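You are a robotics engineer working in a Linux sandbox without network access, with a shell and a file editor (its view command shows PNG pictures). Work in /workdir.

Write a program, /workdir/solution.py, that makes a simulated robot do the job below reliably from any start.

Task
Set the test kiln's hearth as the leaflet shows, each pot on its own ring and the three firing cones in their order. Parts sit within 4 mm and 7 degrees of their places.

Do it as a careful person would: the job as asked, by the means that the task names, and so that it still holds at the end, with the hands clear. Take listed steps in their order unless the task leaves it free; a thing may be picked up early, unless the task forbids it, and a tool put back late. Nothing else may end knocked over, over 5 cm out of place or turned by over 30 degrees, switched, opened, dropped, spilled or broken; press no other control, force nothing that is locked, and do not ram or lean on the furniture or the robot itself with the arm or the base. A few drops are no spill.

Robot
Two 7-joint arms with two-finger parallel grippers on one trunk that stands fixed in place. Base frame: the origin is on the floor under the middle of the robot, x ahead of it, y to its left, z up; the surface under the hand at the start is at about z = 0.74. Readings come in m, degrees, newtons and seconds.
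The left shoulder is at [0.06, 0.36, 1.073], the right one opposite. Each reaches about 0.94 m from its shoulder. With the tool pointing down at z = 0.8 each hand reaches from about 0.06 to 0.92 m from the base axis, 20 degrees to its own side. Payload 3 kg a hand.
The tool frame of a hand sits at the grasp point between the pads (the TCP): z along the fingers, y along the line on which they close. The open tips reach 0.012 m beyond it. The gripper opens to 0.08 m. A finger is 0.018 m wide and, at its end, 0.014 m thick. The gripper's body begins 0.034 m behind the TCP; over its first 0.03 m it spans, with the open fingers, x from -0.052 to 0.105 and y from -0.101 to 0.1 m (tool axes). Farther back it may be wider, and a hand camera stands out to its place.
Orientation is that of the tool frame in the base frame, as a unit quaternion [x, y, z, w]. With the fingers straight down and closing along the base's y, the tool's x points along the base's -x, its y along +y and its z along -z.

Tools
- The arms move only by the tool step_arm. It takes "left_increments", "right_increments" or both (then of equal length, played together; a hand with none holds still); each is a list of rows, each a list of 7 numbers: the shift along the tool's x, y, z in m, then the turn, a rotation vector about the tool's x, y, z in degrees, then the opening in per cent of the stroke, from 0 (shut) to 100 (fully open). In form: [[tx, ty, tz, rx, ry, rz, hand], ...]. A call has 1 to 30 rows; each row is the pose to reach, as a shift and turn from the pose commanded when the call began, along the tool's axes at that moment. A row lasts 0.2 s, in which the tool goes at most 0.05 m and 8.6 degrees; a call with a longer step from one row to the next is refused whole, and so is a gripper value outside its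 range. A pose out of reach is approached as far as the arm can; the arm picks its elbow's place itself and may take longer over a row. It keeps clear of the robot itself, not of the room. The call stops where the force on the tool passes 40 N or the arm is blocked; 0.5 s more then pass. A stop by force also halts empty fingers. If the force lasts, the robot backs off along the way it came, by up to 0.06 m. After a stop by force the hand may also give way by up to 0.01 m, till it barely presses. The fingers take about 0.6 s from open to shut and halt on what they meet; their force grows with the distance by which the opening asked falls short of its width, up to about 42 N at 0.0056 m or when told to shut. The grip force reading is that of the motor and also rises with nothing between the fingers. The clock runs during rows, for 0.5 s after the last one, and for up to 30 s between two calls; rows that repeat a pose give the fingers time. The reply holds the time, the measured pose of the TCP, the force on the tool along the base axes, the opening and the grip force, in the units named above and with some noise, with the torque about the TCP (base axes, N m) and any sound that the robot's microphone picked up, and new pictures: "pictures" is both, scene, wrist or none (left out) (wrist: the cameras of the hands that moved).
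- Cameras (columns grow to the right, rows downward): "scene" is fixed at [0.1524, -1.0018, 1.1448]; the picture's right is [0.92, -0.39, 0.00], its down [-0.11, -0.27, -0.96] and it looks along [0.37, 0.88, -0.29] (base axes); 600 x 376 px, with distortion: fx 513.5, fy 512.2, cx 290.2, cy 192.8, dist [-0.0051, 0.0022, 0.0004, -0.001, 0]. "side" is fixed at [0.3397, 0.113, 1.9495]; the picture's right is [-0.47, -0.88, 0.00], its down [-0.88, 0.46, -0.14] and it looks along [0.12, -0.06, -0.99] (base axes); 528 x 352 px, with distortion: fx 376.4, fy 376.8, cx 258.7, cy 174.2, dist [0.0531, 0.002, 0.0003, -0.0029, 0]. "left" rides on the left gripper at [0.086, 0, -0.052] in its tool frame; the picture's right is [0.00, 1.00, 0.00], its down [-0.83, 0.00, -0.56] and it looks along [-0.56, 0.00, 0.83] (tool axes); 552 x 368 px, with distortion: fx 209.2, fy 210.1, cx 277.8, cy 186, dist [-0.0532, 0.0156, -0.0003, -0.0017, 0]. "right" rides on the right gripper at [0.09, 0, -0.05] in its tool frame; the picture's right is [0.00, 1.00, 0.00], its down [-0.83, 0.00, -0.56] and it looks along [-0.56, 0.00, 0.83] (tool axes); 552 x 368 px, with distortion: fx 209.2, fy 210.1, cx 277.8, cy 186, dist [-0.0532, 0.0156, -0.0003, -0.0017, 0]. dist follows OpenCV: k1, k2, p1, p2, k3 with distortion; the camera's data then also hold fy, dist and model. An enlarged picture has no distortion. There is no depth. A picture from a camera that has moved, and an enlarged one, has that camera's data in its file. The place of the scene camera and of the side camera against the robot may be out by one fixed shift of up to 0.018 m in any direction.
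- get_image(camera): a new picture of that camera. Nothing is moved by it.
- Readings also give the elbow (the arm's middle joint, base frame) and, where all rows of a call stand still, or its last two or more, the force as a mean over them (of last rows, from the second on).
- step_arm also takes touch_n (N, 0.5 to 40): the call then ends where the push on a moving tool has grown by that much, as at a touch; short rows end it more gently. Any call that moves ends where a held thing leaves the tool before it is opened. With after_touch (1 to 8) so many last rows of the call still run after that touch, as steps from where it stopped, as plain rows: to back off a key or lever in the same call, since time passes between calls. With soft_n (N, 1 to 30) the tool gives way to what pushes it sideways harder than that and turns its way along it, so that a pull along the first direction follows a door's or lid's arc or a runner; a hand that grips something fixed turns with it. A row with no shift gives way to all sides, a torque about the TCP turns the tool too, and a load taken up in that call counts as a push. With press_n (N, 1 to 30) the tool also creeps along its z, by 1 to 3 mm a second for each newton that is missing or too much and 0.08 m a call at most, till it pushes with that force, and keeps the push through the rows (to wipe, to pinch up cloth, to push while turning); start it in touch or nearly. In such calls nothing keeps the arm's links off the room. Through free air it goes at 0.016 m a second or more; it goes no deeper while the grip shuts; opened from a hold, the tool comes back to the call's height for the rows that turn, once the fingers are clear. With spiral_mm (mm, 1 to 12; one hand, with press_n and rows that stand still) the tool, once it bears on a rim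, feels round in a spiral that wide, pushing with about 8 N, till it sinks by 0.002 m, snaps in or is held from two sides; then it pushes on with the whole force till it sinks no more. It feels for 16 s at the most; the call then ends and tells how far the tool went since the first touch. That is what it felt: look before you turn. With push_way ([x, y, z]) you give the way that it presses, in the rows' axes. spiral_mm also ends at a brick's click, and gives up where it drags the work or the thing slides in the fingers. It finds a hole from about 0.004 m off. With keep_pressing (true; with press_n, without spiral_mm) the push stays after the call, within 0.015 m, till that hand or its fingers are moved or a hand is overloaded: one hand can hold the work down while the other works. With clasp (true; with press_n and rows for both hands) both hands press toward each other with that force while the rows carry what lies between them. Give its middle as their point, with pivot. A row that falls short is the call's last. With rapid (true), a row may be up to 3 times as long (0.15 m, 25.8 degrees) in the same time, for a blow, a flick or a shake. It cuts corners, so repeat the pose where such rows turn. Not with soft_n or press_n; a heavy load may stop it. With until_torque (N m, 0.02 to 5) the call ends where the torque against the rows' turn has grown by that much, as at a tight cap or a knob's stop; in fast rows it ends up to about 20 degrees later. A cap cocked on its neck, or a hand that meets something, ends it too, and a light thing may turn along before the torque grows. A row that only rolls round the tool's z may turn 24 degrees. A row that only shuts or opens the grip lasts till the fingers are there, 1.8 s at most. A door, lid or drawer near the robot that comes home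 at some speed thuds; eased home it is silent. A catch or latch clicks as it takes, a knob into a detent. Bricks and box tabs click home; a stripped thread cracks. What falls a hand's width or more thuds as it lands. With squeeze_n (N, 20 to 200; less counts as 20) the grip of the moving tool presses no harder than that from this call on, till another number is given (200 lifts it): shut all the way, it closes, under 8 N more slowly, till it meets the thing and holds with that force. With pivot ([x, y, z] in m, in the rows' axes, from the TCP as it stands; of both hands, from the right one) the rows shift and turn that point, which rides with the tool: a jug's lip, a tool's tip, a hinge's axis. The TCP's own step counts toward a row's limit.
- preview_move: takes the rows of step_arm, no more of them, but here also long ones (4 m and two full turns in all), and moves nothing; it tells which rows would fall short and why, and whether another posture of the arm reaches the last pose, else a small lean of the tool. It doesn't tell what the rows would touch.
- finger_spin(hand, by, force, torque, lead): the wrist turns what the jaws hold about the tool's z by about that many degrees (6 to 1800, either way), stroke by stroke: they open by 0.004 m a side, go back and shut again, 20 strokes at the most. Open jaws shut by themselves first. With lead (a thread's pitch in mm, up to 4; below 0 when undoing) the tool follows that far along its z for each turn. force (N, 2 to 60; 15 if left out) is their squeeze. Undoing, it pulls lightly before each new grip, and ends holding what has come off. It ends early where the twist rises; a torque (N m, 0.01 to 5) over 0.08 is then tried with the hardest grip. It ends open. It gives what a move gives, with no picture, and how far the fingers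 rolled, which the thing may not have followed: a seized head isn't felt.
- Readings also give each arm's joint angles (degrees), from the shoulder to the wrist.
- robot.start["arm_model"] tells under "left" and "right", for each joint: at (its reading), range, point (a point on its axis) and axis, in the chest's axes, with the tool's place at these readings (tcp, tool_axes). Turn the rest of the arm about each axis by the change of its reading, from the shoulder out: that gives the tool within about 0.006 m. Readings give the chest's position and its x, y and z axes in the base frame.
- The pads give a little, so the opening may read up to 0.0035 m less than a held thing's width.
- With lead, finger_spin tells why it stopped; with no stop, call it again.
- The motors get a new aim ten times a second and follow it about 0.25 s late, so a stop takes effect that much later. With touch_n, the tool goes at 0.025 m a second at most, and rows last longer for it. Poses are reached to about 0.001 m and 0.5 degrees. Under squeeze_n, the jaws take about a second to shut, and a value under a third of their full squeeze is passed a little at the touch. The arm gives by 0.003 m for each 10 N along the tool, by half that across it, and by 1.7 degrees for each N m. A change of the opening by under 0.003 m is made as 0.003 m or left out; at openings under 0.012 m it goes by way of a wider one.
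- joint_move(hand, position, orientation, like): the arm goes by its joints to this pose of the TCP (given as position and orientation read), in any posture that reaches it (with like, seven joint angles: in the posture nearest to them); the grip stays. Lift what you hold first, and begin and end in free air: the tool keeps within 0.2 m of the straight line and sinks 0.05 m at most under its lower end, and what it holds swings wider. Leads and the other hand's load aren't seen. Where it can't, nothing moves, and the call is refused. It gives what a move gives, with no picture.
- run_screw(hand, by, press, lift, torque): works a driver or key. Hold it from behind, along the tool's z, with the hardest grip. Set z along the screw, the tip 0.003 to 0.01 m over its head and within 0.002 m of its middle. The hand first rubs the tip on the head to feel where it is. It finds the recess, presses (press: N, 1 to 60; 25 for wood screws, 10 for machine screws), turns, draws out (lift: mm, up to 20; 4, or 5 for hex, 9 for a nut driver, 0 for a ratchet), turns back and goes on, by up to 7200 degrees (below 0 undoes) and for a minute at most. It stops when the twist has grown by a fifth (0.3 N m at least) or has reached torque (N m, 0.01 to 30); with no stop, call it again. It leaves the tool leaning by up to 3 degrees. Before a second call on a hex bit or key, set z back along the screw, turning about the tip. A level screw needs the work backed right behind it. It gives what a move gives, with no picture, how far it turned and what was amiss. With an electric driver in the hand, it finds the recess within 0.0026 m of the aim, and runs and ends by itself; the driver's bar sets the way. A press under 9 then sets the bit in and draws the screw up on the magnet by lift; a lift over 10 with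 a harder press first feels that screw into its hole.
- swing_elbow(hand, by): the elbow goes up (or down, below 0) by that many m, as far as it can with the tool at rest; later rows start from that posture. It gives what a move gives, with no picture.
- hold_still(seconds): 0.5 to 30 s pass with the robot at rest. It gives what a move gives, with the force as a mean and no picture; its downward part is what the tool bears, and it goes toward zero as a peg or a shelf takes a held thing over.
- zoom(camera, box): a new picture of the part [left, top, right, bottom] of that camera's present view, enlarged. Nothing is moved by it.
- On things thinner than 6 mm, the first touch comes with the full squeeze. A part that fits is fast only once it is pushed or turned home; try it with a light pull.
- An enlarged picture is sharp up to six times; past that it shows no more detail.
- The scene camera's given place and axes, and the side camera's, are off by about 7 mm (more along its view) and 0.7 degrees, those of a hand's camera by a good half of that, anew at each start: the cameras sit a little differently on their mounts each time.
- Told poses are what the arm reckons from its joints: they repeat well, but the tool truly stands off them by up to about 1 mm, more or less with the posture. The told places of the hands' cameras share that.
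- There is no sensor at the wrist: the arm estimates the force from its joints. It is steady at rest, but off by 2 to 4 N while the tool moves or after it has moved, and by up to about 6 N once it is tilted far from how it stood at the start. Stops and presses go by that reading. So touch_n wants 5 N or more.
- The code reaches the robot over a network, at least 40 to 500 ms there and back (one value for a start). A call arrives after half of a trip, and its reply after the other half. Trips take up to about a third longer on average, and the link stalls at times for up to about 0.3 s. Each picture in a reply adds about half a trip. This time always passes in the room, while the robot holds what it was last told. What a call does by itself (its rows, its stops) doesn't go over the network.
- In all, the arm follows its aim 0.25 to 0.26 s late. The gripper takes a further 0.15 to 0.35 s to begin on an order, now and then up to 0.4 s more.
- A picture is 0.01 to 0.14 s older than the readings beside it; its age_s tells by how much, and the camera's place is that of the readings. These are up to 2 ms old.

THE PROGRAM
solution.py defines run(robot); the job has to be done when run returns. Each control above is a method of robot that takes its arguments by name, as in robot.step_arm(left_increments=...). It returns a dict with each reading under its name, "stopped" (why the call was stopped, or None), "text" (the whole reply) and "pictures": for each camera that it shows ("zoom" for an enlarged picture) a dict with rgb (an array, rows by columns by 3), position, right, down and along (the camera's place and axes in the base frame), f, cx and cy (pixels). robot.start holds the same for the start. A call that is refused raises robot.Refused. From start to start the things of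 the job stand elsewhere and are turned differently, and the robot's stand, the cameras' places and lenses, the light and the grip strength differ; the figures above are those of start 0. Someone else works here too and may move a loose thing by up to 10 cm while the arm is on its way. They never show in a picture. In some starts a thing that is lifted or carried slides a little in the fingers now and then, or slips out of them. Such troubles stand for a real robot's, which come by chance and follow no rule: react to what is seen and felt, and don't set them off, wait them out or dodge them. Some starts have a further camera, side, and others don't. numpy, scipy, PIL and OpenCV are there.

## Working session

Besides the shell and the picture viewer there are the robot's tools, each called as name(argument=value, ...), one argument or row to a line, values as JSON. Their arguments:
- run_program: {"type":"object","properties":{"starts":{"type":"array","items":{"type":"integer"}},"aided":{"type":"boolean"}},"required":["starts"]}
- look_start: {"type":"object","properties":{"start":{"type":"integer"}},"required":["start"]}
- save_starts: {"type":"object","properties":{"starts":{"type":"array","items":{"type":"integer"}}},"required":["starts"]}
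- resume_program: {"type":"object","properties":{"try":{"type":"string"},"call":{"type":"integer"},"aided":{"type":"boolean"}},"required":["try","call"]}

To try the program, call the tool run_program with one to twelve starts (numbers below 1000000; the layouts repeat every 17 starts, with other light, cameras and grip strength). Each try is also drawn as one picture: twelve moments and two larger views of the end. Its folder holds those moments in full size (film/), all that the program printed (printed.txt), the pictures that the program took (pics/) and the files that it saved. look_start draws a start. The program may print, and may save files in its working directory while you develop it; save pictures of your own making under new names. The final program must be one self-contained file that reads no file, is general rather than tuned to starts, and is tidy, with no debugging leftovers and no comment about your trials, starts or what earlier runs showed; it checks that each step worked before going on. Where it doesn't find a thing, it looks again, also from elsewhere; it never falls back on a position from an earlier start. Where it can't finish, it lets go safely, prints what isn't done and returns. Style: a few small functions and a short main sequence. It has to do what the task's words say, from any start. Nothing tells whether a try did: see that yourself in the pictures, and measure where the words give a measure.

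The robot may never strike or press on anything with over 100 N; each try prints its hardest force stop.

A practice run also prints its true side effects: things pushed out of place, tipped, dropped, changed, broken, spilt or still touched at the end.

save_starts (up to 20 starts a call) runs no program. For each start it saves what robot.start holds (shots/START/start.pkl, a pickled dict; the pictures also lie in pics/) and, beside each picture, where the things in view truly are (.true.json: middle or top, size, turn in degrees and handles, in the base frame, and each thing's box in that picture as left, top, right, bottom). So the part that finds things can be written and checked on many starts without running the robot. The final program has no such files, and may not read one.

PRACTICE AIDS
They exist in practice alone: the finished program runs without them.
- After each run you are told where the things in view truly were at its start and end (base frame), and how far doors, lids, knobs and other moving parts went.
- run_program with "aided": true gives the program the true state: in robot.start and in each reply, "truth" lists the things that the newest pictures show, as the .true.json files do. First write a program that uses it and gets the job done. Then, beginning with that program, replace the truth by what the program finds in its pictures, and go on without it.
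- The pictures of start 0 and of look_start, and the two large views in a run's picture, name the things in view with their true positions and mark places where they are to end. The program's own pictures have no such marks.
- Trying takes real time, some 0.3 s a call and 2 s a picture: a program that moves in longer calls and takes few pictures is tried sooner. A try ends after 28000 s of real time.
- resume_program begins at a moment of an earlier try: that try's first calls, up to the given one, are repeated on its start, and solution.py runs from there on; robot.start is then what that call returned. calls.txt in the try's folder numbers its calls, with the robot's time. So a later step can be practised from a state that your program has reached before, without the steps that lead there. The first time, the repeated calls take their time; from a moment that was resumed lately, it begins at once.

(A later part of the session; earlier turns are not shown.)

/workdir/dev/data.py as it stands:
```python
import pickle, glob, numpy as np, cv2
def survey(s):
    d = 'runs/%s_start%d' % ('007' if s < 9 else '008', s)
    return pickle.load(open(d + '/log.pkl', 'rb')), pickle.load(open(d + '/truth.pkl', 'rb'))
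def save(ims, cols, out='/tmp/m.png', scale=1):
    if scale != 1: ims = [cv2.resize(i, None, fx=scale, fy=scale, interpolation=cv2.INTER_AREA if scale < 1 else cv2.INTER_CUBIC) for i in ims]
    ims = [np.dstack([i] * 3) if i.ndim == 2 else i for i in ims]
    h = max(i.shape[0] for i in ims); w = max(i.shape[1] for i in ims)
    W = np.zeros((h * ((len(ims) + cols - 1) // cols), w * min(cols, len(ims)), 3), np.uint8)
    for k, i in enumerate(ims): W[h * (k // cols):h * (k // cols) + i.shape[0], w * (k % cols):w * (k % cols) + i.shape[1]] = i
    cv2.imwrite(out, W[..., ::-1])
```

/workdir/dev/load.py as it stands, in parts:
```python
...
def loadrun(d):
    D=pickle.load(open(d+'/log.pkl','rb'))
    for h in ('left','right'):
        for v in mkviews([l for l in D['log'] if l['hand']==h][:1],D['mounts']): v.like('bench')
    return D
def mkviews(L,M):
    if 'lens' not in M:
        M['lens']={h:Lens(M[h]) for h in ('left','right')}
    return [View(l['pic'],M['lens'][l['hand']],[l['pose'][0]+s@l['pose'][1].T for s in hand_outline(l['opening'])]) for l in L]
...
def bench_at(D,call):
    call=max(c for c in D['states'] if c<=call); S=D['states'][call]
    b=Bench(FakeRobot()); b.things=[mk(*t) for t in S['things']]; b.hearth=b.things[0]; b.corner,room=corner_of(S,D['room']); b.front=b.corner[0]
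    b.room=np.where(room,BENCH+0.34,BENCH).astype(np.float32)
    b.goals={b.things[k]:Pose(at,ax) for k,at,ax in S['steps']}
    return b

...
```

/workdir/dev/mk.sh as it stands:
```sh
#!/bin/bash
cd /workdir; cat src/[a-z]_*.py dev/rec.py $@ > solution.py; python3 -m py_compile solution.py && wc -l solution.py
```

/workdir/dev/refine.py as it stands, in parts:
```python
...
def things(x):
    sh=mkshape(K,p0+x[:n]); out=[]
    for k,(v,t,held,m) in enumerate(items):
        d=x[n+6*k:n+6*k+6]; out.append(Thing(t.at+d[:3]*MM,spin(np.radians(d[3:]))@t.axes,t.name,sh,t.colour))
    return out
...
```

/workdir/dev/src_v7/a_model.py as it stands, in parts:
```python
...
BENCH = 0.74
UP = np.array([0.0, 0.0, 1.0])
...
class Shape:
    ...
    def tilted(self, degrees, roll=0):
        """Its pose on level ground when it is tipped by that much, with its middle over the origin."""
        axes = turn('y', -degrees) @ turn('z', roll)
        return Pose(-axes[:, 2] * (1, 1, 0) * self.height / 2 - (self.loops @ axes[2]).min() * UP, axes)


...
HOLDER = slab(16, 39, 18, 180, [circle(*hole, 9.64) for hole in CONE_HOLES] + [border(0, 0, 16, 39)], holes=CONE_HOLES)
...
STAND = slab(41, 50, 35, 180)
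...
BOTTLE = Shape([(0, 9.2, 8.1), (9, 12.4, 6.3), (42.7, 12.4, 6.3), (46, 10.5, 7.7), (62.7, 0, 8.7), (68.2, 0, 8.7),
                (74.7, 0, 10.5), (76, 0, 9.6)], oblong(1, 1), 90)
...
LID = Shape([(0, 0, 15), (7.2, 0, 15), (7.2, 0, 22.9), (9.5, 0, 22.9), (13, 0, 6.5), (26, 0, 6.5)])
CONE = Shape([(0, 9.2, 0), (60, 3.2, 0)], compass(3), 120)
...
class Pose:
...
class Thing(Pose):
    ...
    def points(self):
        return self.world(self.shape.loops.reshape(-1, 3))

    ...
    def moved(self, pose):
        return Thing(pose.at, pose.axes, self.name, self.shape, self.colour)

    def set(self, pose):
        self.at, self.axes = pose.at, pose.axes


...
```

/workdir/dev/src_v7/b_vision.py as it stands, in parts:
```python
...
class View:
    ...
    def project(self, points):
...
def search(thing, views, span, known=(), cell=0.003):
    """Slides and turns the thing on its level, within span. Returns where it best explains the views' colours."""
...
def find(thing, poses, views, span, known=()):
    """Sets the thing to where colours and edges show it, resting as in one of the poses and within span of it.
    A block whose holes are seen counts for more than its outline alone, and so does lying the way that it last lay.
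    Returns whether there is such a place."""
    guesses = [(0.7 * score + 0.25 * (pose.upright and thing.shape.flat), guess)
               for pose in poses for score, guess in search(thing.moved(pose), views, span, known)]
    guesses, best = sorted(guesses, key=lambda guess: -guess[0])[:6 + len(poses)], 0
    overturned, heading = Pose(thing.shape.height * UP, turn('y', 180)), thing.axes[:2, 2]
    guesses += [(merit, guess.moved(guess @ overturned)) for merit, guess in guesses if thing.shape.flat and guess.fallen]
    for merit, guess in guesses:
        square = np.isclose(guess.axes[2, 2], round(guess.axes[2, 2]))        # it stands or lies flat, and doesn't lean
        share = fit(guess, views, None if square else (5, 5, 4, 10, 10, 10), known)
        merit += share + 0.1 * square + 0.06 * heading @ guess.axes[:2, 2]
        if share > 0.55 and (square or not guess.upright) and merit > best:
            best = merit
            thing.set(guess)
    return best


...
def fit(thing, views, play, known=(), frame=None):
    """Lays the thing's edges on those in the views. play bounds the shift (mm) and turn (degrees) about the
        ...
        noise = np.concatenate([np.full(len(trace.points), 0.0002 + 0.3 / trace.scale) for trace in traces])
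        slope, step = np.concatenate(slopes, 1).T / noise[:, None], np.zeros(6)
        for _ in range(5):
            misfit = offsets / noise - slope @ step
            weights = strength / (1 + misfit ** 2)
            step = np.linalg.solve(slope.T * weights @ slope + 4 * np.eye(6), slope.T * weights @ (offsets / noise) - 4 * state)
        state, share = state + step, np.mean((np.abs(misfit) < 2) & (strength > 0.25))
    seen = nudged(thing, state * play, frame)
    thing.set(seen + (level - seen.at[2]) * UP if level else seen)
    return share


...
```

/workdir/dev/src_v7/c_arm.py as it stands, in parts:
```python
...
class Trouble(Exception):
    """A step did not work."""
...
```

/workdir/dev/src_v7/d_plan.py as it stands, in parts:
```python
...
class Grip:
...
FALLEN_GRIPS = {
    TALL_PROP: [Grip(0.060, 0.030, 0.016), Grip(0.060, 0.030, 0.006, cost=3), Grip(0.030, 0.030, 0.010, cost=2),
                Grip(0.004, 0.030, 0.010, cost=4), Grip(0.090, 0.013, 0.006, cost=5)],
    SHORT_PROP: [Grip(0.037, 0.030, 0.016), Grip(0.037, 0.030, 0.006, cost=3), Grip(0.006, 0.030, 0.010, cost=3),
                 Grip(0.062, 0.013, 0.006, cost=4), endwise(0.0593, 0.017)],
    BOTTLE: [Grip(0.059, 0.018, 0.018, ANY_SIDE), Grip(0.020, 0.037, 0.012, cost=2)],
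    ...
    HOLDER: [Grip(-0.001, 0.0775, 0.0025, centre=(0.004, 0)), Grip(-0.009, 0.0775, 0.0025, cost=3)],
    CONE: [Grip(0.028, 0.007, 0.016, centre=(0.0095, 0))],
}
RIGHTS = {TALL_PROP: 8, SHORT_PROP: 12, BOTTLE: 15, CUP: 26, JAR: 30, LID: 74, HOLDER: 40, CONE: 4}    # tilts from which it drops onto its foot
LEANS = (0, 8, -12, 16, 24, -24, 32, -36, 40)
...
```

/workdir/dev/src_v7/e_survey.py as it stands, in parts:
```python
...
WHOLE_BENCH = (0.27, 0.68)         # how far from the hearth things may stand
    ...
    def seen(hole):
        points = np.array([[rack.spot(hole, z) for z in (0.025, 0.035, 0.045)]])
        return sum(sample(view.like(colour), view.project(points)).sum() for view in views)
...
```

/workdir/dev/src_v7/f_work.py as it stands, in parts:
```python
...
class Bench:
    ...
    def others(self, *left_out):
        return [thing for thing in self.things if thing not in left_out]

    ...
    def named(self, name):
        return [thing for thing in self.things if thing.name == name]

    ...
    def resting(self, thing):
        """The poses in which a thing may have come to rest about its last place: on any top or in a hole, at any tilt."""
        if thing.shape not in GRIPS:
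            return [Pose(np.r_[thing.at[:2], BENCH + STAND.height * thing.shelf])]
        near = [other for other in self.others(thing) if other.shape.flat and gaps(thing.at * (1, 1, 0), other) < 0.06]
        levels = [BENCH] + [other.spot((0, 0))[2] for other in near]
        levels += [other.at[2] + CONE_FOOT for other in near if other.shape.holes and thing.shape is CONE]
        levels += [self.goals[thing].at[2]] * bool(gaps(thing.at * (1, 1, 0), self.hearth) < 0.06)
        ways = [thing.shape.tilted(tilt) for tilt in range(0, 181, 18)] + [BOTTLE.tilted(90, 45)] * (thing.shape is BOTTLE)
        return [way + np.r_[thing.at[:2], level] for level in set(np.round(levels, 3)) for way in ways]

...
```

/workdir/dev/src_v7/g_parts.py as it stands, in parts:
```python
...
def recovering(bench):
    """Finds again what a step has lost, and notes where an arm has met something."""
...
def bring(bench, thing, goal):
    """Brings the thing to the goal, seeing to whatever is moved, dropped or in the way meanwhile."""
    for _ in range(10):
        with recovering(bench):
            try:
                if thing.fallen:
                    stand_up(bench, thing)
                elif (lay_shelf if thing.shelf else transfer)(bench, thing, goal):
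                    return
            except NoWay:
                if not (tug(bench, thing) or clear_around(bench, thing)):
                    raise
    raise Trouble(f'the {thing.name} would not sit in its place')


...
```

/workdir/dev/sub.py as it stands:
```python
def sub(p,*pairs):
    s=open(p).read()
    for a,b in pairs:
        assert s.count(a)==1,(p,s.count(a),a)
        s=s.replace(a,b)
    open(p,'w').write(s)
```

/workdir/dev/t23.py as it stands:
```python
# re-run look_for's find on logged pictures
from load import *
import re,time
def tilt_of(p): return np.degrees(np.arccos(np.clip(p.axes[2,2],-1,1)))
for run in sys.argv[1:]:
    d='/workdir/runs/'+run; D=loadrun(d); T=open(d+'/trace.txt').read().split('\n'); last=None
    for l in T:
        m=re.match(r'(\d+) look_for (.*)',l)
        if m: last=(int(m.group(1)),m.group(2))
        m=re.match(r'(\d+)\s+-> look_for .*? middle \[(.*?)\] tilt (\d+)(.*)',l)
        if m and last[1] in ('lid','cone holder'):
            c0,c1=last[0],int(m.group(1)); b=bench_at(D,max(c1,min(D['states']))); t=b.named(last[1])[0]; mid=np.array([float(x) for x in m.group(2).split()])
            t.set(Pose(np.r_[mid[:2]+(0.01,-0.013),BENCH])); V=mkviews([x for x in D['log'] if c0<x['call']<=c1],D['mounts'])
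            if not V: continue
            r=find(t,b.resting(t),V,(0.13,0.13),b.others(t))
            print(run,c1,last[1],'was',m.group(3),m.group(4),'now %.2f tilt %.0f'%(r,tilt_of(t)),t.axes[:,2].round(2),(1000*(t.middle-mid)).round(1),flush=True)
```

```bash
cd /workdir/dev; export OMP_NUM_THREADS=1; python3 - <<'E'
from sub import sub
sub('/workdir/src/b_vision.py',
("""        share = fit(guess, views, None if square else (5, 5, 4, 10, 10, 10), known)
        merit += share + 0.1 * square + 0.06 * heading @ guess.axes[:2, 2]
""","""        level = guess.points[:, 2].min()
        share = fit(guess, views, None if square else (5, 5, 4, 10, 10, 10), known)
        merit += share + 0.1 * square + 0.06 * heading @ guess.axes[:2, 2] - 30 * abs(guess.points[:, 2].min() - level)
"""))
sub('/workdir/src/f_work.py',
("""        ways = [thing.shape.tilted(tilt) for tilt in range(0, 181, 18)] + [BOTTLE.tilted(90, 45)] * (thing.shape is BOTTLE)
""","""        ways = [thing.shape.tilted(tilt) for tilt in range(0, 181, 45 if thing.shape is LID else 18)]
        ways += [BOTTLE.tilted(90, 45)] * (thing.shape is BOTTLE)
"""))
E
cat load.py | head -30; (time python3 t23.py 044_start502 044_start505 > /tmp/a.txt) 2>&1 | grep real & python3 t23.py 044_start504 044_start506 > /tmp/b.txt; wait; cat /tmp/a.txt /tmp/b.txt | cut -c1-170
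```

```text
import sys, glob, pickle
sys.path.insert(0, '/workdir/dev')
from data import *
for _f in sorted(glob.glob('/workdir/src/[a-y]_*.py')):
    exec(compile(open(_f).read(), _f, 'exec'), globals())
np.set_printoptions(suppress=True, precision=4, linewidth=170)
def box_(x0,x1,y0,y1,z0,z1): return np.array(list(itertools.product((x0,x1),(y0,y1),(z0,z1))))*MM
def hand_solids(w):
    h=w/2/MM; out=[]
    for s in (1,-1):
        out.append(np.r_[box_(-12,12,s*(h-3),s*(h+16),-8,15),box_(-14,14,s*h,s*(h+29),-36,-30)])
    out.append(box_(-36,36,-104,104,-40,-31))
    return out
def views_of(L,mounts,tag=None,w=0.08):
    return [View(l['pic'],mounts[l['hand']],[l['pose'][0]+s@l['pose'][1].T for s in hand_solids(l.get('opening',w))]) for l in L if tag is None or l['tag']==tag]
def draw(view,things,mask=False,scale=1):
    im=view.picture['rgb'].copy()
    if mask: im=(im*(0.6+0.4*view.clear()[...,None])).astype(np.uint8)
    if scale!=1: im=cv2.resize(im,None,fx=scale,fy=scale,interpolation=cv2.INTER_CUBIC)
    for t in things:
        p,n,_=features(t,view)
        for u in (view.project(t.world(p))+0.5)*scale-0.5:
            if abs(u).max()<5000: cv2.circle(im,(int(u[0]*16),int(u[1]*16)),10,(0,255,255),-1,cv2.LINE_AA,4)
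    return im[::-1,::-1]
class FakeArm:
    def __init__(s, side): s.side=side; s.mount=np.zeros(9)
def latest(s, lo=13):
    return sorted(d for d in glob.glob('/workdir/runs/*_start%d'%s) if int(d.split('/')[-1][:3])>=lo)[-1]
def loadrun(d):
    D=pickle.load(open(d+'/log.pkl','rb'))
real	1m33.835s
044_start502 326 cone holder was 0  now 1.61 tilt 0 [0. 0. 1.] [0.2 0.4 0. ]
044_start502 377 lid was 136  err [-0.3, -0.5, -0.2] tilt 136 now 1.18 tilt 44 [-0.69  0.03  0.72] [-6.9  0.7  6.9]
044_start502 404 lid was 179  err [-0.3, -0.7, -0.0] tilt 180 now 1.15 tilt 180 [-0. -0. -1.] [-0.2  0.3  0. ]
044_start502 433 lid was 43  err [-4.7, 3.5, 6.2] tilt 135 now 1.20 tilt 43 [-0.49  0.48  0.73] [ 0.4 -0.5  0.2]
044_start502 455 lid was 136  err [-0.0, -0.1, -1.0] tilt 136 now 1.08 tilt 43 [ 0.58 -0.37  0.73] [ 5.5 -3.8  7.5]
044_start502 485 lid was 0  err [-0.1, -0.9, 0.0] tilt 0 now 1.36 tilt 0 [0. 0. 1.] [-0.1  0.1  0. ]
044_start502 795 cone holder was 0  now 1.59 tilt 0 [0. 0. 1.] [ 0.5 -0.1  0. ]
044_start502 836 lid was 0  err [0.1, -0.6, 0.0] tilt 0 now 1.29 tilt 0 [0. 0. 1.] [0.1 0.4 0. ]
044_start502 867 lid was 44  err [-5.2, -3.9, 6.9] tilt 136 now 1.16 tilt 136 [ 0.6   0.36 -0.71] [ 5.5  3.4 -7.1]
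044_start502 910 lid was 44  err [-5.1, -4.5, 6.9] tilt 135 now 1.25 tilt 44 [-0.58 -0.39  0.72] [-0.1  0.5 -0.2]
044_start502 932 lid was 44  err [-4.4, -6.1, 6.5] tilt 136 now 1.23 tilt 44 [-0.47 -0.51  0.72] [-0.4 -0.1  0.5]
044_start502 954 lid was 44  err [-5.1, -4.9, 6.7] tilt 135 now 1.24 tilt 44 [-0.51 -0.47  0.72] [-0.1  0.1 -0.3]
044_start502 976 lid was 44  err [-2.4, -7.0, 6.4] tilt 136 now 1.20 tilt 44 [-0.33 -0.61  0.72] [-0.4  0.   0.4]
044_start502 998 lid was 44  err [-2.7, -7.0, 6.5] tilt 136 now 1.20 tilt 44 [-0.31 -0.62  0.72] [ 0.3 -0.   0.5]
044_start502 1020 lid was 44  err [-2.5, -6.5, 6.5] tilt 136 now 1.20 tilt 44 [-0.32 -0.62  0.72] [-0.5 -0.5 -0.5]
044_start502 1042 lid was 44  err [-3.2, -7.2, 6.4] tilt 135 now 1.20 tilt 44 [-0.31 -0.62  0.72] [-0.1 -0.2  0.4]
044_start502 1064 lid was 44  err [-0.4, -7.0, 6.5] tilt 135 now 1.19 tilt 44 [-0.08 -0.69  0.72] [-0.4  0.  -0.5]
044_start502 1086 lid was 43  err [0.2, -6.8, 6.6] tilt 136 now 1.22 tilt 43 [-0.06 -0.68  0.73] [ 0.2  0.1 -0.4]
044_start505 326 cone holder was 0  now 1.58 tilt 0 [0. 0. 1.] [0.1 0.2 0. ]
044_start505 372 lid was 178  err [-1.0, -0.0, -0.2] tilt 180 now 1.36 tilt 0 [0. 0. 1.] [0.3 0.1 0. ]
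044_start505 391 lid was 0  err [-0.4, 0.1, 0.0] tilt 0 now 1.27 tilt 0 [0. 0. 1.] [-0.4  0.1  0. ]
044_start505 695 cone holder was 90  now 1.10 tilt 90 [-0.34  0.94  0.  ] [-0.4  0.2  0. ]
044_start505 726 cone holder was 0  now 1.59 tilt 0 [0. 0. 1.] [0.1 0.3 0. ]
044_start505 773 lid was 135  err [-1.1, -0.1, 0.0] tilt 136 now 1.01 tilt 135 [-0.7   0.   -0.71] [ 0.  -0.1 -0.2]
044_start505 790 lid was 136  err [-0.7, -0.0, -0.7] tilt 136 now 1.16 tilt 44 [0.69 0.   0.72] [ 6.9 -0.   7.2]
044_start505 807 lid was 136  err [-0.7, -0.0, -0.8] tilt 136 now 1.15 tilt 44 [ 0.69 -0.    0.72] [ 6.9 -0.   7.2]
044_start505 824 lid was 136  err [-0.7, -0.1, -0.7] tilt 136 now 1.17 tilt 44 [ 0.69 -0.    0.72] [ 6.9 -0.1  7.3]
044_start505 845 lid was 43  err [-6.6, -3.3, 6.1] tilt 135 now 1.21 tilt 43 [-0.6  -0.32  0.73] [ 0.4 -0.3  0.2]
044_start505 869 lid was 44  err [0.2, 6.5, 5.8] tilt 136 now 1.01 tilt 44 [0.06 0.69 0.72] [ 0.2  0.4 -0.2]
044_start505 910 lid was 44  err [-6.5, 3.6, 6.3] tilt 136 now 1.15 tilt 44 [-0.59  0.36  0.72] [ 0.5 -0.4  0.3]
044_start505 935 lid was 43  err [-4.1, 6.0, 6.1] tilt 136 now 1.15 tilt 43 [-0.36  0.58  0.73] [-0.1 -0.   0.1]
044_start505 952 lid was 43  err [-4.3, 6.0, 6.1] tilt 136 now 1.13 tilt 43 [-0.36  0.58  0.73] [-0.3 -0.   0.1]
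044_start505 974 lid was 43  err [1.4, 6.5, 6.0] tilt 136 now 1.04 tilt 44 [0.16 0.67 0.72] [ 0.4  0.4 -0.3]
044_start504 322 cone holder was 90  now 1.13 tilt 90 [0.46 0.89 0.  ] [-0.4 -0.1  0. ]
044_start504 350 cone holder was 180  now 1.32 tilt 180 [-0. -0. -1.] [0.2 0.1 0. ]
044_start504 375 cone holder was 180  now 1.40 tilt 180 [-0. -0. -1.] [0.3 0.1 0. ]
044_start504 407 cone holder was 90  now 1.26 tilt 90 [ 0.19  0.98 -0.  ] [-0.2 -0.4  0. ]
044_start504 435 cone holder was 0  now 1.61 tilt 0 [0. 0. 1.] [ 0.2 -0.4  0. ]
044_start504 482 lid was 44  err [-8.0, -1.1, 6.3] tilt 136 now 1.18 tilt 44 [-0.69 -0.08  0.72] [-0.  -0.1  0.3]
044_start504 504 lid was 44  err [-7.5, 1.1, 6.5] tilt 135 now 1.18 tilt 44 [-0.68  0.17  0.71] [ 0.5  0.1 -0.5]
044_start504 529 lid was 44  err [-5.4, -5.5, 6.3] tilt 135 now 1.17 tilt 44 [-0.46 -0.52  0.71] [-0.4  0.5  0.3]
044_start504 551 lid was 44  err [-1.5, -7.0, 6.1] tilt 136 now 0.91 tilt 136 [-0.02  0.7  -0.72] [ 0.3  6.8 -7. ]
044_start504 609 lid was 44  err [-8.1, -1.4, 6.5] tilt 136 now 1.22 tilt 44 [-0.69 -0.09  0.72] [-0.2 -0.4  0.5]
044_start504 631 lid was 44  err [-3.5, -6.1, 6.1] tilt 135 now 1.15 tilt 44 [-0.24 -0.65  0.72] [-0.5 -0.1  0.1]
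044_start504 653 lid was 44  err [-8.4, -1.5, 6.8] tilt 135 now 1.21 tilt 44 [-0.68 -0.18  0.72] [-0.3 -0.5 -0.5]
044_start504 675 lid was 44  err [-7.7, -3.4, 6.5] tilt 136 now 1.20 tilt 44 [-0.64 -0.28  0.72] [ 0.4 -0.4  0.5]
044_start504 697 lid was 45  err [-5.4, 4.4, 6.5] tilt 136 now 1.13 tilt 45 [-0.46  0.53  0.71] [-0.4  0.4  0.5]
044_start504 719 lid was 45  err [-7.1, -4.3, 6.2] tilt 136 now 1.16 tilt 45 [-0.56 -0.42  0.71] [-0.1 -0.3  0.2]
044_start504 743 lid was 134  err [-1.6, 0.0, -1.0] tilt 135 now 1.07 tilt 45 [-0.19  0.68  0.71] [-1.5  6.6  7.3]
044_start504 773 lid was 179  err [-2.1, -0.2, -9.9] tilt 0 now 1.35 tilt 0 [0. 0. 1.] [-0.1 -0.2 10. ]
044_start504 801 lid was 0  err [-1.7, 0.5, 0.0] tilt 0 now 1.36 tilt 0 [0. 0. 1.] [0.3 0.5 0. ]
044_start506 244 cone holder was 0  now 1.60 tilt 0 [0. 0. 1.] [0.2 0.1 0. ]
044_start506 291 lid was 43  err [5.2, 2.1, 6.7] tilt 136 now 1.08 tilt 43 [0.65 0.23 0.73] [ 0.2  0.2 -0.3]
044_start506 332 lid was 44  err [6.0, 1.4, 6.5] tilt 136 now 1.07 tilt 44 [0.67 0.18 0.72] [-0.   0.4  0.5]
044_start506 354 lid was 44  err [-6.5, -3.6, 6.8] tilt 136 now 1.20 tilt 44 [-0.6  -0.35  0.72] [ 0.5  0.4 -0.2]
044_start506 377 lid was 43  err [-6.2, -2.1, 6.0] tilt 136 now 1.22 tilt 43 [-0.65 -0.21  0.73] [-0.2 -0.2  0.2]
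044_start506 428 lid was 44  err [-6.5, 2.7, 6.1] tilt 136 now 1.17 tilt 44 [-0.63  0.29  0.72] [-0.4 -0.4  0. ]
044_start506 449 lid was 44  err [-6.9, -0.1, 6.6] tilt 136 now 1.23 tilt 45 [-0.7   0.03  0.71] [ 0.1 -0.1 -0.4]
044_start506 471 lid was 44  err [-6.8, 1.8, 6.4] tilt 136 now 1.21 tilt 44 [-0.66  0.22  0.72] [ 0.2 -0.2  0.5]
044_start506 756 cone holder was 0  now 1.61 tilt 0 [0. 0. 1.] [-0.3  0.2  0. ]
044_start506 778 cone holder was 0  now 1.59 tilt 0 [0. 0. 1.] [0.3 0.3 0. ]
```

```bash
cd /workdir/dev; export OMP_NUM_THREADS=1; cp src_v7/b_vision.py ../src/b_vision.py; python3 - <<'E'
from sub import sub
sub('/workdir/src/f_work.py',
("""        ways = [thing.shape.tilted(tilt) for tilt in range(0, 181, 45 if thing.shape is LID else 18)]
""","""        ways = [thing.shape.tilted(tilt) for tilt in ((0, 136, 180) if thing.shape is LID else range(0, 181, 18))]
"""))
E
sed -i "s/last\[1\] in ('lid','cone holder')/last[1] in ('lid',)/" t23.py
python3 t23.py 044_start502 044_start505 > /tmp/a.txt & python3 t23.py 044_start504 044_start506 > /tmp/b.txt; wait; cat /tmp/a.txt /tmp/b.txt | awk '{print $1,$2,$5,$(NF>0?0:0)}' | sed -E 's/.*(start[0-9]+ [0-9]+) lid was ([0-9]+).*tilt ([0-9]+) now ([0-9.]+) tilt ([0-9]+).*/\1 was \2 true \3 now \5 (\4)/' | paste - - ; python3 show.py -c 4 044_start505 362 364 366 368 370 372 2>&1 | tail -3; grep -n "^36[0-9]\|^37[0-3]" ../runs/044_start505/trace.txt | cut -c1-150
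```

```text
start502 377 was 136 true 136 now 136 (1.13)	start502 404 was 179 true 180 now 180 (1.15)
start502 433 was 43 true 135 now 136 (1.10)	start502 455 was 136 true 136 now 136 (1.11)
start502 485 was 0 true 0 now 0 (1.36)	start502 836 was 0 true 0 now 0 (1.29)
start502 867 was 44 true 136 now 136 (1.19)	start502 910 was 44 true 135 now 135 (1.13)
start502 932 was 44 true 136 now 135 (1.12)	start502 954 was 44 true 135 now 135 (1.11)
start502 976 was 44 true 136 now 135 (1.12)	start502 998 was 44 true 136 now 135 (1.13)
start502 1020 was 44 true 136 now 135 (1.12)	start502 1042 was 44 true 135 now 135 (1.15)
start502 1064 was 44 true 135 now 135 (1.14)	start502 1086 was 43 true 136 now 135 (1.13)
start505 372 was 178 true 180 now 0 (1.36)	start505 391 was 0 true 0 now 0 (1.27)
start505 773 was 135 true 136 now 135 (1.04)	start505 790 was 136 true 136 now 136 (1.10)
start505 807 was 136 true 136 now 136 (1.10)	start505 824 was 136 true 136 now 136 (1.09)
start505 845 was 43 true 135 now 137 (1.06)	start505 869 was 44 true 136 now 135 (1.03)
start505 910 was 44 true 136 now 136 (1.03)	start505 935 was 43 true 136 now 137 (1.02)
start505 952 was 43 true 136 now 137 (1.03)	start505 974 was 43 true 136 now 136 (1.04)
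start504 482 was 44 true 136 now 0 (0.00)	start504 504 was 44 true 135 now 135 (1.07)
start504 529 was 44 true 135 now 136 (1.02)	start504 551 was 44 true 136 now 136 (0.97)
start504 609 was 44 true 136 now 136 (0.93)	start504 631 was 44 true 135 now 136 (1.01)
start504 653 was 44 true 135 now 135 (1.09)	start504 675 was 44 true 136 now 135 (1.09)
start504 697 was 45 true 136 now 134 (1.11)	start504 719 was 45 true 136 now 135 (1.09)
start504 743 was 134 true 135 now 134 (1.11)	start504 773 was 179 true 0 now 0 (1.35)
start504 801 was 0 true 0 now 0 (1.36)	start506 291 was 43 true 136 now 136 (1.04)
start506 332 was 44 true 136 now 136 (1.08)	start506 354 was 44 true 136 now 135 (1.09)
start506 377 was 43 true 136 now 136 (1.06)	start506 428 was 44 true 136 now 136 (1.10)
start506 449 was 44 true 136 now 136 (1.07)	start506 471 was 44 true 136 now 136 (1.06)
    D=pickle.load(open(d+'/log.pkl','rb'))
                  ~~~~^^^^^^^^^^^^^^^^^^^
FileNotFoundError: [Errno 2] No such file or directory: 'runs/044_start505/log.pkl'
118:360 RIG dropped lid [ 0.53215448 -0.54        0.85432872]
119:360 look_for lid
120:372   -> look_for lid middle [ 0.598 -0.542  0.753] tilt 178 err [-1.0, -0.0, -0.2] tilt 180
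121:372 bring lid [ 0.598 -0.542  0.766] -> [-180.0, -363.8, 0.0]
```

```bash
cd /workdir; export OMP_NUM_THREADS=1; cat dev/show.py; cat > /tmp/t24.py <<'E'
import sys; sys.path.insert(0,'/workdir/dev')
from load import *
D=loadrun('/workdir/runs/044_start505'); b=bench_at(D,372); t=b.named('lid')[0]
L=[x for x in D['log'] if 360<x['call']<=372]; V=mkviews(L,D['mounts']); print([x['call'] for x in L])
for tilt in (0,180):
    t.set(Pose(np.array([0.598,-0.542,BENCH]))@LID.tilted(tilt))
    g=search(t,V,(0.05,0.05),b.others(t)); print(tilt,[(round(s,2),x.at.round(3)) for s,x in g])
    for v in V+[V]:
        x=g[0][1].moved(g[0][1]); print('  ',round(fit(x,v if isinstance(v,list) else [v],None,b.others(t)),2),x.at.round(4))
ims=[]
for v in V:
    u=v.project(np.array([0.598,-0.542,0.753])).astype(int); im=cv2.copyMakeBorder(v.picture['rgb'],60,60,60,60,0)[u[1]+20:u[1]+100,u[0]+20:u[0]+100]
    ims.append(cv2.resize(im,None,fx=4,fy=4,interpolation=cv2.INTER_CUBIC))
cv2.imwrite('/tmp/m.png',np.hstack(ims)[...,::-1])
E
python3 /tmp/t24.py
```

```text
from load import *
a=sys.argv[1:]; kw={}
while a[0].startswith('-'):
    k=a.pop(0)
    if k=='-c': kw['cols']=int(a.pop(0))
    if k=='-s': kw['scale']=float(a.pop(0))
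    if k=='-b': kw['which']='before'
    if k=='-n': kw['over']=False
showcalls(loadrun('runs/'+a[0]),set(map(int,a[1:])),**kw)
[365, 367, 370, 372]
0 [(np.float64(0.37), array([ 0.61 , -0.542,  0.74 ])), (np.float64(0.34), array([ 0.598, -0.554,  0.74 ])), (np.float64(0.3), array([ 0.583, -0.542,  0.74 ])), (np.float64(0.3), array([ 0.598, -0.53 ,  0.74 ]))]
   0.78 [ 0.6041 -0.5431  0.74  ]
   0.67 [ 0.6005 -0.5446  0.74  ]
   0.79 [ 0.6026 -0.5399  0.74  ]
   0.64 [ 0.599  -0.5395  0.74  ]
   1.0 [ 0.5983 -0.5419  0.74  ]
180 [(np.float64(0.37), array([ 0.589, -0.545,  0.766])), (np.float64(0.32), array([ 0.604, -0.551,  0.766])), (np.float64(0.31), array([ 0.595, -0.53 ,  0.766])), (np.float64(0.27), array([ 0.616, -0.539,  0.766])), (np.float64(0.18), array([ 0.61 , -0.524,  0.766]))]
   0.83 [ 0.5986 -0.5423  0.766 ]
   0.75 [ 0.5983 -0.5417  0.766 ]
   0.79 [ 0.598  -0.5421  0.766 ]
   0.77 [ 0.5976 -0.5422  0.766 ]
   0.8 [ 0.5981 -0.5421  0.766 ]
```

View /tmp/m.png

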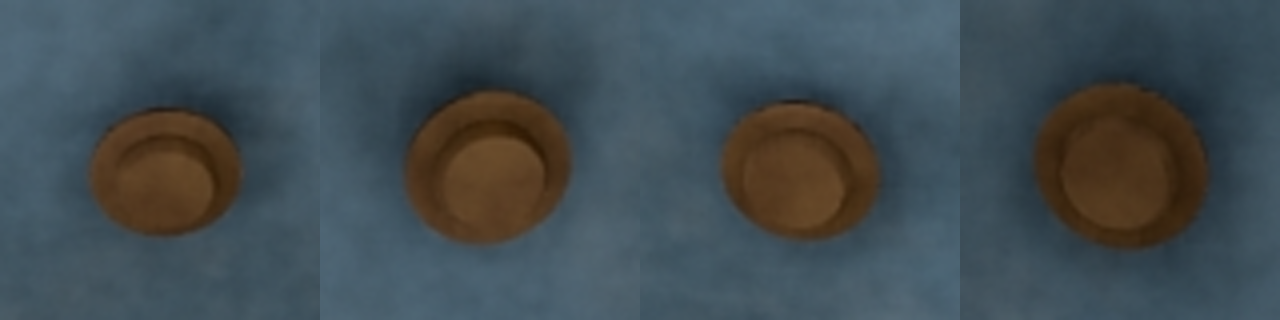

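```bash
cd /workdir/dev; export OMP_NUM_THREADS=1; python3 - <<'E'
from sub import sub
sub('/workdir/src/b_vision.py',
("""    thing.set(seen + (level - seen.at[2]) * UP if level else seen)
    return share
""","""    drift = seen.at[2] - level if level else 0
    thing.set(seen + -drift * UP)
    return share - 40 * max(abs(drift) - 0.003, 0)
"""))
E
python3 /tmp/t24.py; cat t18.py; cat fake.py | head -60; ls worlds | head -40 | paste -s; ls -d ../runs/*/log.pkl | sed 's/.*runs.//;s/.log.pkl//' | tail -60 | paste -s
```

```text
[365, 367, 370, 372]
0 [(np.float64(0.37), array([ 0.61 , -0.542,  0.74 ])), (np.float64(0.34), array([ 0.598, -0.554,  0.74 ])), (np.float64(0.3), array([ 0.583, -0.542,  0.74 ])), (np.float64(0.3), array([ 0.598, -0.53 ,  0.74 ]))]
   0.78 [ 0.6041 -0.5431  0.74  ]
   0.67 [ 0.6005 -0.5446  0.74  ]
   0.79 [ 0.6026 -0.5399  0.74  ]
   0.64 [ 0.599  -0.5395  0.74  ]
   0.78 [ 0.5983 -0.5419  0.74  ]
180 [(np.float64(0.37), array([ 0.589, -0.545,  0.766])), (np.float64(0.32), array([ 0.604, -0.551,  0.766])), (np.float64(0.31), array([ 0.595, -0.53 ,  0.766])), (np.float64(0.27), array([ 0.616, -0.539,  0.766])), (np.float64(0.18), array([ 0.61 , -0.524,  0.766]))]
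   0.83 [ 0.5986 -0.5423  0.766 ]
   0.75 [ 0.5983 -0.5417  0.766 ]
   0.79 [ 0.598  -0.5421  0.766 ]
   0.77 [ 0.5976 -0.5422  0.766 ]
   0.8 [ 0.5981 -0.5421  0.766 ]
from fake import *
L={k:small(d) for k,d in layouts().items()}
for k in map(int,sys.argv[1:]):
    b=bench_at(L[k],0); parts=list(b.goals); LINE.clear(); t0=time.time()
    middle, top = (k for k, thing in enumerate(parts) if thing.shelf)
    try:
        for level in (parts[:middle], parts[middle:top], parts[top:]): set_level(b,level)
        res='ok'
    except Trouble as e: res='FAIL %s'%e
    print('L%d'%k,res,LINE,round(time.time()-t0),flush=True)
# offline planning: the robot is replaced by book-keeping
from load import *
import load, time
LINE=[]
def tilt_of(p): return np.degrees(np.arccos(np.clip(p.axes[2,2],-1,1)))
def fake_transfer(b,t,g):
    P=plans(b.arms,b.relief(t),t,g)
    if not P: raise NoWay(t)
    p=P[0]; end=g@p.place@p.pick.inverse(); aside=g is not b.goals[t]
    if aside or p.cost>9: LINE.append('%s%s c%.0f'%(t.name+'*'*bool(p.grip.roll),' ->%.0f (%.2f %.2f)'%(tilt_of(g),*g.at[:2]) if aside else '',p.cost))
    t.set(end)
    if 1<tilt_of(g)<80: t.set(Pose(np.r_[t.middle[:2],BENCH]))
    elif tilt_of(g)>80: t.set(Pose(t.middle*(1,1,0)+BENCH*UP,turn('z',np.degrees(np.arctan2(-t.axes[1,2],-t.axes[0,2]))))@t.shape.tilted(180 if tilt_of(g)>170 else {CUP:76,LID:135}.get(t.shape,90)))
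    return True
def fake_shelf(b,t,g):
    P=shelf_plans(b.arm_for(t),b.room,b.others(t),t,g)
    if not P: raise NoWay(t)
    t.set(g); return True
def fake_tug(b,t):
    if not (t.fallen or t.shape is HOLDER) or not wedged(b,t): return False
    W=sorted((w for w in tugs(b,t) if w[0]<np.inf),key=lambda w:w[0])
    if not W: return False
    LINE.append('tug %s c%.0f %s'%(t.name,W[0][0],np.round(1000*W[0][3][:2]))); t.set(t+W[0][3]); return True
load.tug=fake_tug
load.transfer=fake_transfer; load.lay_shelf=fake_shelf
Bench.park=lambda s:None; Bench.inspect=lambda s,p:None
def layouts():
    out={}
    for d in sorted(glob.glob('/workdir/runs/02[1-4]_start*')+glob.glob('/workdir/runs/033_start*')): out[int(d.split('start')[1])%17]=d
    return out
def small(d):
    D=pickle.load(open(d+'/log.pkl','rb')); S=D['states'][min(D['states'])]; S['corner'],room=corner_of(S,D['room']); tall=room.astype(np.uint8)
    if int(d.split('/')[-1][:3])<=33:
        cores = (cv2.distanceTransform(tall, cv2.DIST_L2, 5) * CELL > 0.14) * (1 - tall[0])
        tall = cv2.dilate(tall, disc(0.005)) | cv2.dilate(cores, np.ones((int(0.09 / CELL), int(0.4 / CELL))))
    return dict(states={0:S},room=tall>0)
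def collides(b,t,margin=0.003):
    P=surface(t); P=P[P[:,2]<BENCH+0.034]; H=Relief(b.room,[o for o in b.others(t) if not o.shelf]).widened[margin]
    i,j=np.clip(np.rint((P[:,:2]-CORNER)/CELL),0,np.array(CELLS)-1).astype(int).T
    return (H[i,j]>BENCH+0.001).any() or P[:,0].min()<b.front or (tilt_of(t)<5 and b.relief(t).depth(surface(t)+0.001*UP,margin)>0)
world0.pkl	world1.pkl	world10.pkl	world11.pkl	world12.pkl	world13.pkl	world14.pkl	world15.pkl	world16.pkl	world2.pkl	world3.pkl	world4.pkl	world5.pkl	world6.pkl	world7.pkl	world8.pkl	world9.pkl
033_start108	033_start113	033_start200	033_start204	033_start205	033_start209	033_start210	033_start211	033_start212	033_start213	033_start214	033_start215	034_start205	035_start210	035_start213	035_start300	035_start301	035_start302	035_start303	035_start304	035_start305	035_start306	035_start307	035_start308	035_start309	036_start301	036_start310	036_start311	036_start312	036_start313	036_start314	036_start315	036_start316	036_start317	036_start319	036_start320	036_start321	037_start200	037_start204	037_start205	037_start301	037_start310	038_start200	038_start204	038_start205	038_start301	038_start310	040_start404	040_start406	040_start410	041_start404	042_start406	043_start500	043_start501	043_start502	043_start503	044_start502	044_start504	044_start505	044_start506
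```

```bash
cd /workdir/dev; export OMP_NUM_THREADS=1; python3 - <<'E'
from sub import sub
sub('/workdir/src/d_plan.py',
("""    CONE: [Grip(0.028, 0.007, 0.016, centre=(0.0095, 0))],
""",""),
("LID: 74, HOLDER: 40, CONE: 4}","LID: 74, HOLDER: 40}"))
sub('/workdir/src/g_parts.py',
("""    for _ in range(10):
        with recovering(bench):
""","""    for _ in range(10):
        if thing.fallen and thing.shape not in FALLEN_GRIPS:
            raise Trouble(f'the {thing.name} lies on its side, where the fingers get no hold on it')
        with recovering(bench):
"""))
E
cat > /tmp/t25.py <<'E'
import sys; sys.path.insert(0,'/workdir/dev')
from load import *
import load
for run in sys.argv[1:]:
    D=loadrun('/workdir/runs/'+run); c0=min(D['states']); b=bench_at(D,c0)
    V=mkviews([x for x in D['log'] if x['call']<=c0 and 'dist' in x['pic']][:8],D['mounts'])
    known=[b.hearth]; out=[]
    for t in b.things[1:]:
        if t.shape in (STAND,CONE): continue
        x=t.moved(t); r=find(x,[Pose(b.hearth.at+STAND.height*t.shelf*UP)],V,WHOLE_BENCH,known); known.append(x)
        e=min(np.linalg.norm(x.at-o.at) for o in b.named(t.name))
        out.append('%s %.2f%s'%(t.name[:7],r,' ERR %.1f'%(1000*e) if e>0.001 else ''))
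    print(run,' | '.join(out),flush=True)
E
python3 /tmp/t25.py 040_start404 040_start406 040_start410 036_start311 036_start312 036_start313 > /tmp/a.txt & python3 /tmp/t25.py 036_start314 036_start315 036_start316 036_start317 036_start319 036_start320 > /tmp/b.txt; wait; cat /tmp/a.txt /tmp/b.txt
```

```text
040_start404 three-r 2.23 | top she 2.13 | yellow  1.46 | red cup 1.47 | white c 1.39 | green b 1.41 | blue bo 1.32 | black b 1.43 | short p 1.39 | short p 1.39 | short p 1.37 | jar 1.26 | tall pr 1.42 | tall pr 1.41 | tall pr 1.41 | lid 1.27 | rack 1.55 | cone ho 1.47
040_start406 three-r 2.33 | top she 2.09 | yellow  1.39 | red cup 1.41 | white c 1.44 | green b 1.41 | blue bo 1.35 | black b 1.46 | short p 1.41 | short p 1.41 | short p 1.39 | jar 1.25 | tall pr 1.43 | tall pr 1.38 | tall pr 1.36 | lid 1.32 | rack 1.59 | cone ho 1.56
040_start410 three-r 2.25 | top she 2.16 | yellow  1.42 | red cup 1.42 | white c 1.27 | green b 1.39 | blue bo 1.25 | black b 1.39 | short p 1.36 | short p 1.32 | short p 1.31 | jar 1.26 | tall pr 1.39 | tall pr 1.38 | tall pr 1.37 | lid 1.27 | rack 1.58 | cone ho 1.50
036_start311 three-r 2.32 | top she 2.18 | yellow  1.40 | red cup 1.36 | white c 1.34 | green b 1.35 | blue bo 1.29 | black b 1.42 | short p 1.40 | short p 1.36 | short p 1.34 | jar 1.24 | tall pr 1.40 | tall pr 1.40 | tall pr 1.39 | lid 1.25 | rack 1.56 | cone ho 1.59
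036_start312 three-r 2.24 | top she 2.08 | yellow  1.44 | red cup 1.41 | white c 1.36 | green b 1.38 | blue bo 1.32 | black b 1.39 | short p 1.42 | short p 1.41 | short p 1.39 | jar 1.21 | tall pr 1.43 | tall pr 1.43 | tall pr 1.42 | lid 1.32 | rack 1.51 | cone ho 1.57
036_start313 three-r 2.29 | top she 2.09 | yellow  1.45 | red cup 1.34 | white c 1.35 | green b 1.44 | blue bo 1.32 | black b 1.35 | short p 1.38 | short p 1.35 | short p 1.27 | jar 1.21 | tall pr 1.43 | tall pr 1.43 | tall pr 1.38 | lid 1.30 | rack 1.50 | cone ho 1.48
036_start314 three-r 2.25 | top she 2.05 | yellow  1.46 | red cup 1.41 | white c 1.32 | green b 1.42 | blue bo 1.35 | black b 1.39 | short p 1.41 | short p 1.35 | short p 1.31 | jar 1.22 | tall pr 1.46 | tall pr 1.44 | tall pr 1.43 | lid 1.27 | rack 1.56 | cone ho 1.57
036_start315 three-r 2.25 | top she 2.17 | yellow  1.44 | red cup 1.41 | white c 1.38 | green b 1.37 | blue bo 1.35 | black b 1.41 | short p 1.38 | short p 1.37 | short p 1.30 | jar 1.23 | tall pr 1.42 | tall pr 1.43 | tall pr 1.41 | lid 1.33 | rack 1.58 | cone ho 1.57
036_start316 three-r 2.38 | top she 2.20 | yellow  1.45 | red cup 1.45 | white c 1.37 | green b 1.42 | blue bo 1.32 | black b 1.44 | short p 1.45 | short p 1.42 | short p 1.41 | jar 1.30 | tall pr 1.45 | tall pr 1.42 | tall pr 1.36 | lid 1.33 | rack 1.54 | cone ho 1.55
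036_start317 three-r 2.25 | top she 2.18 | yellow  1.44 | red cup 1.42 | white c 1.32 | green b 1.36 | blue bo 1.32 | black b 1.38 | short p 1.37 | short p 1.36 | short p 1.39 | jar 1.22 | tall pr 1.45 | tall pr 1.44 | tall pr 1.33 | lid 1.28 | rack 1.51 | cone ho 1.54
036_start319 three-r 2.23 | top she 2.14 | yellow  1.45 | red cup 1.44 | white c 1.38 | green b 1.39 | blue bo 1.30 | black b 1.41 | short p 1.39 | short p 1.41 | short p 1.37 | jar 1.19 | tall pr 1.44 | tall pr 1.44 | tall pr 1.41 | lid 1.26 | rack 1.56 | cone ho 1.55
036_start320 three-r 2.24 | top she 2.01 | yellow  1.41 | red cup 1.40 | white c 1.27 | green b 1.42 | blue bo 1.33 | black b 1.31 | short p 1.40 | short p 1.37 | short p 1.34 | jar 1.21 | tall pr 1.47 | tall pr 1.45 | tall pr 1.38 | lid 1.30 | rack 1.57 | cone ho 1.56
```

```bash
cd /workdir; sh dev/mk.sh
```

```text
1686 solution.py
```

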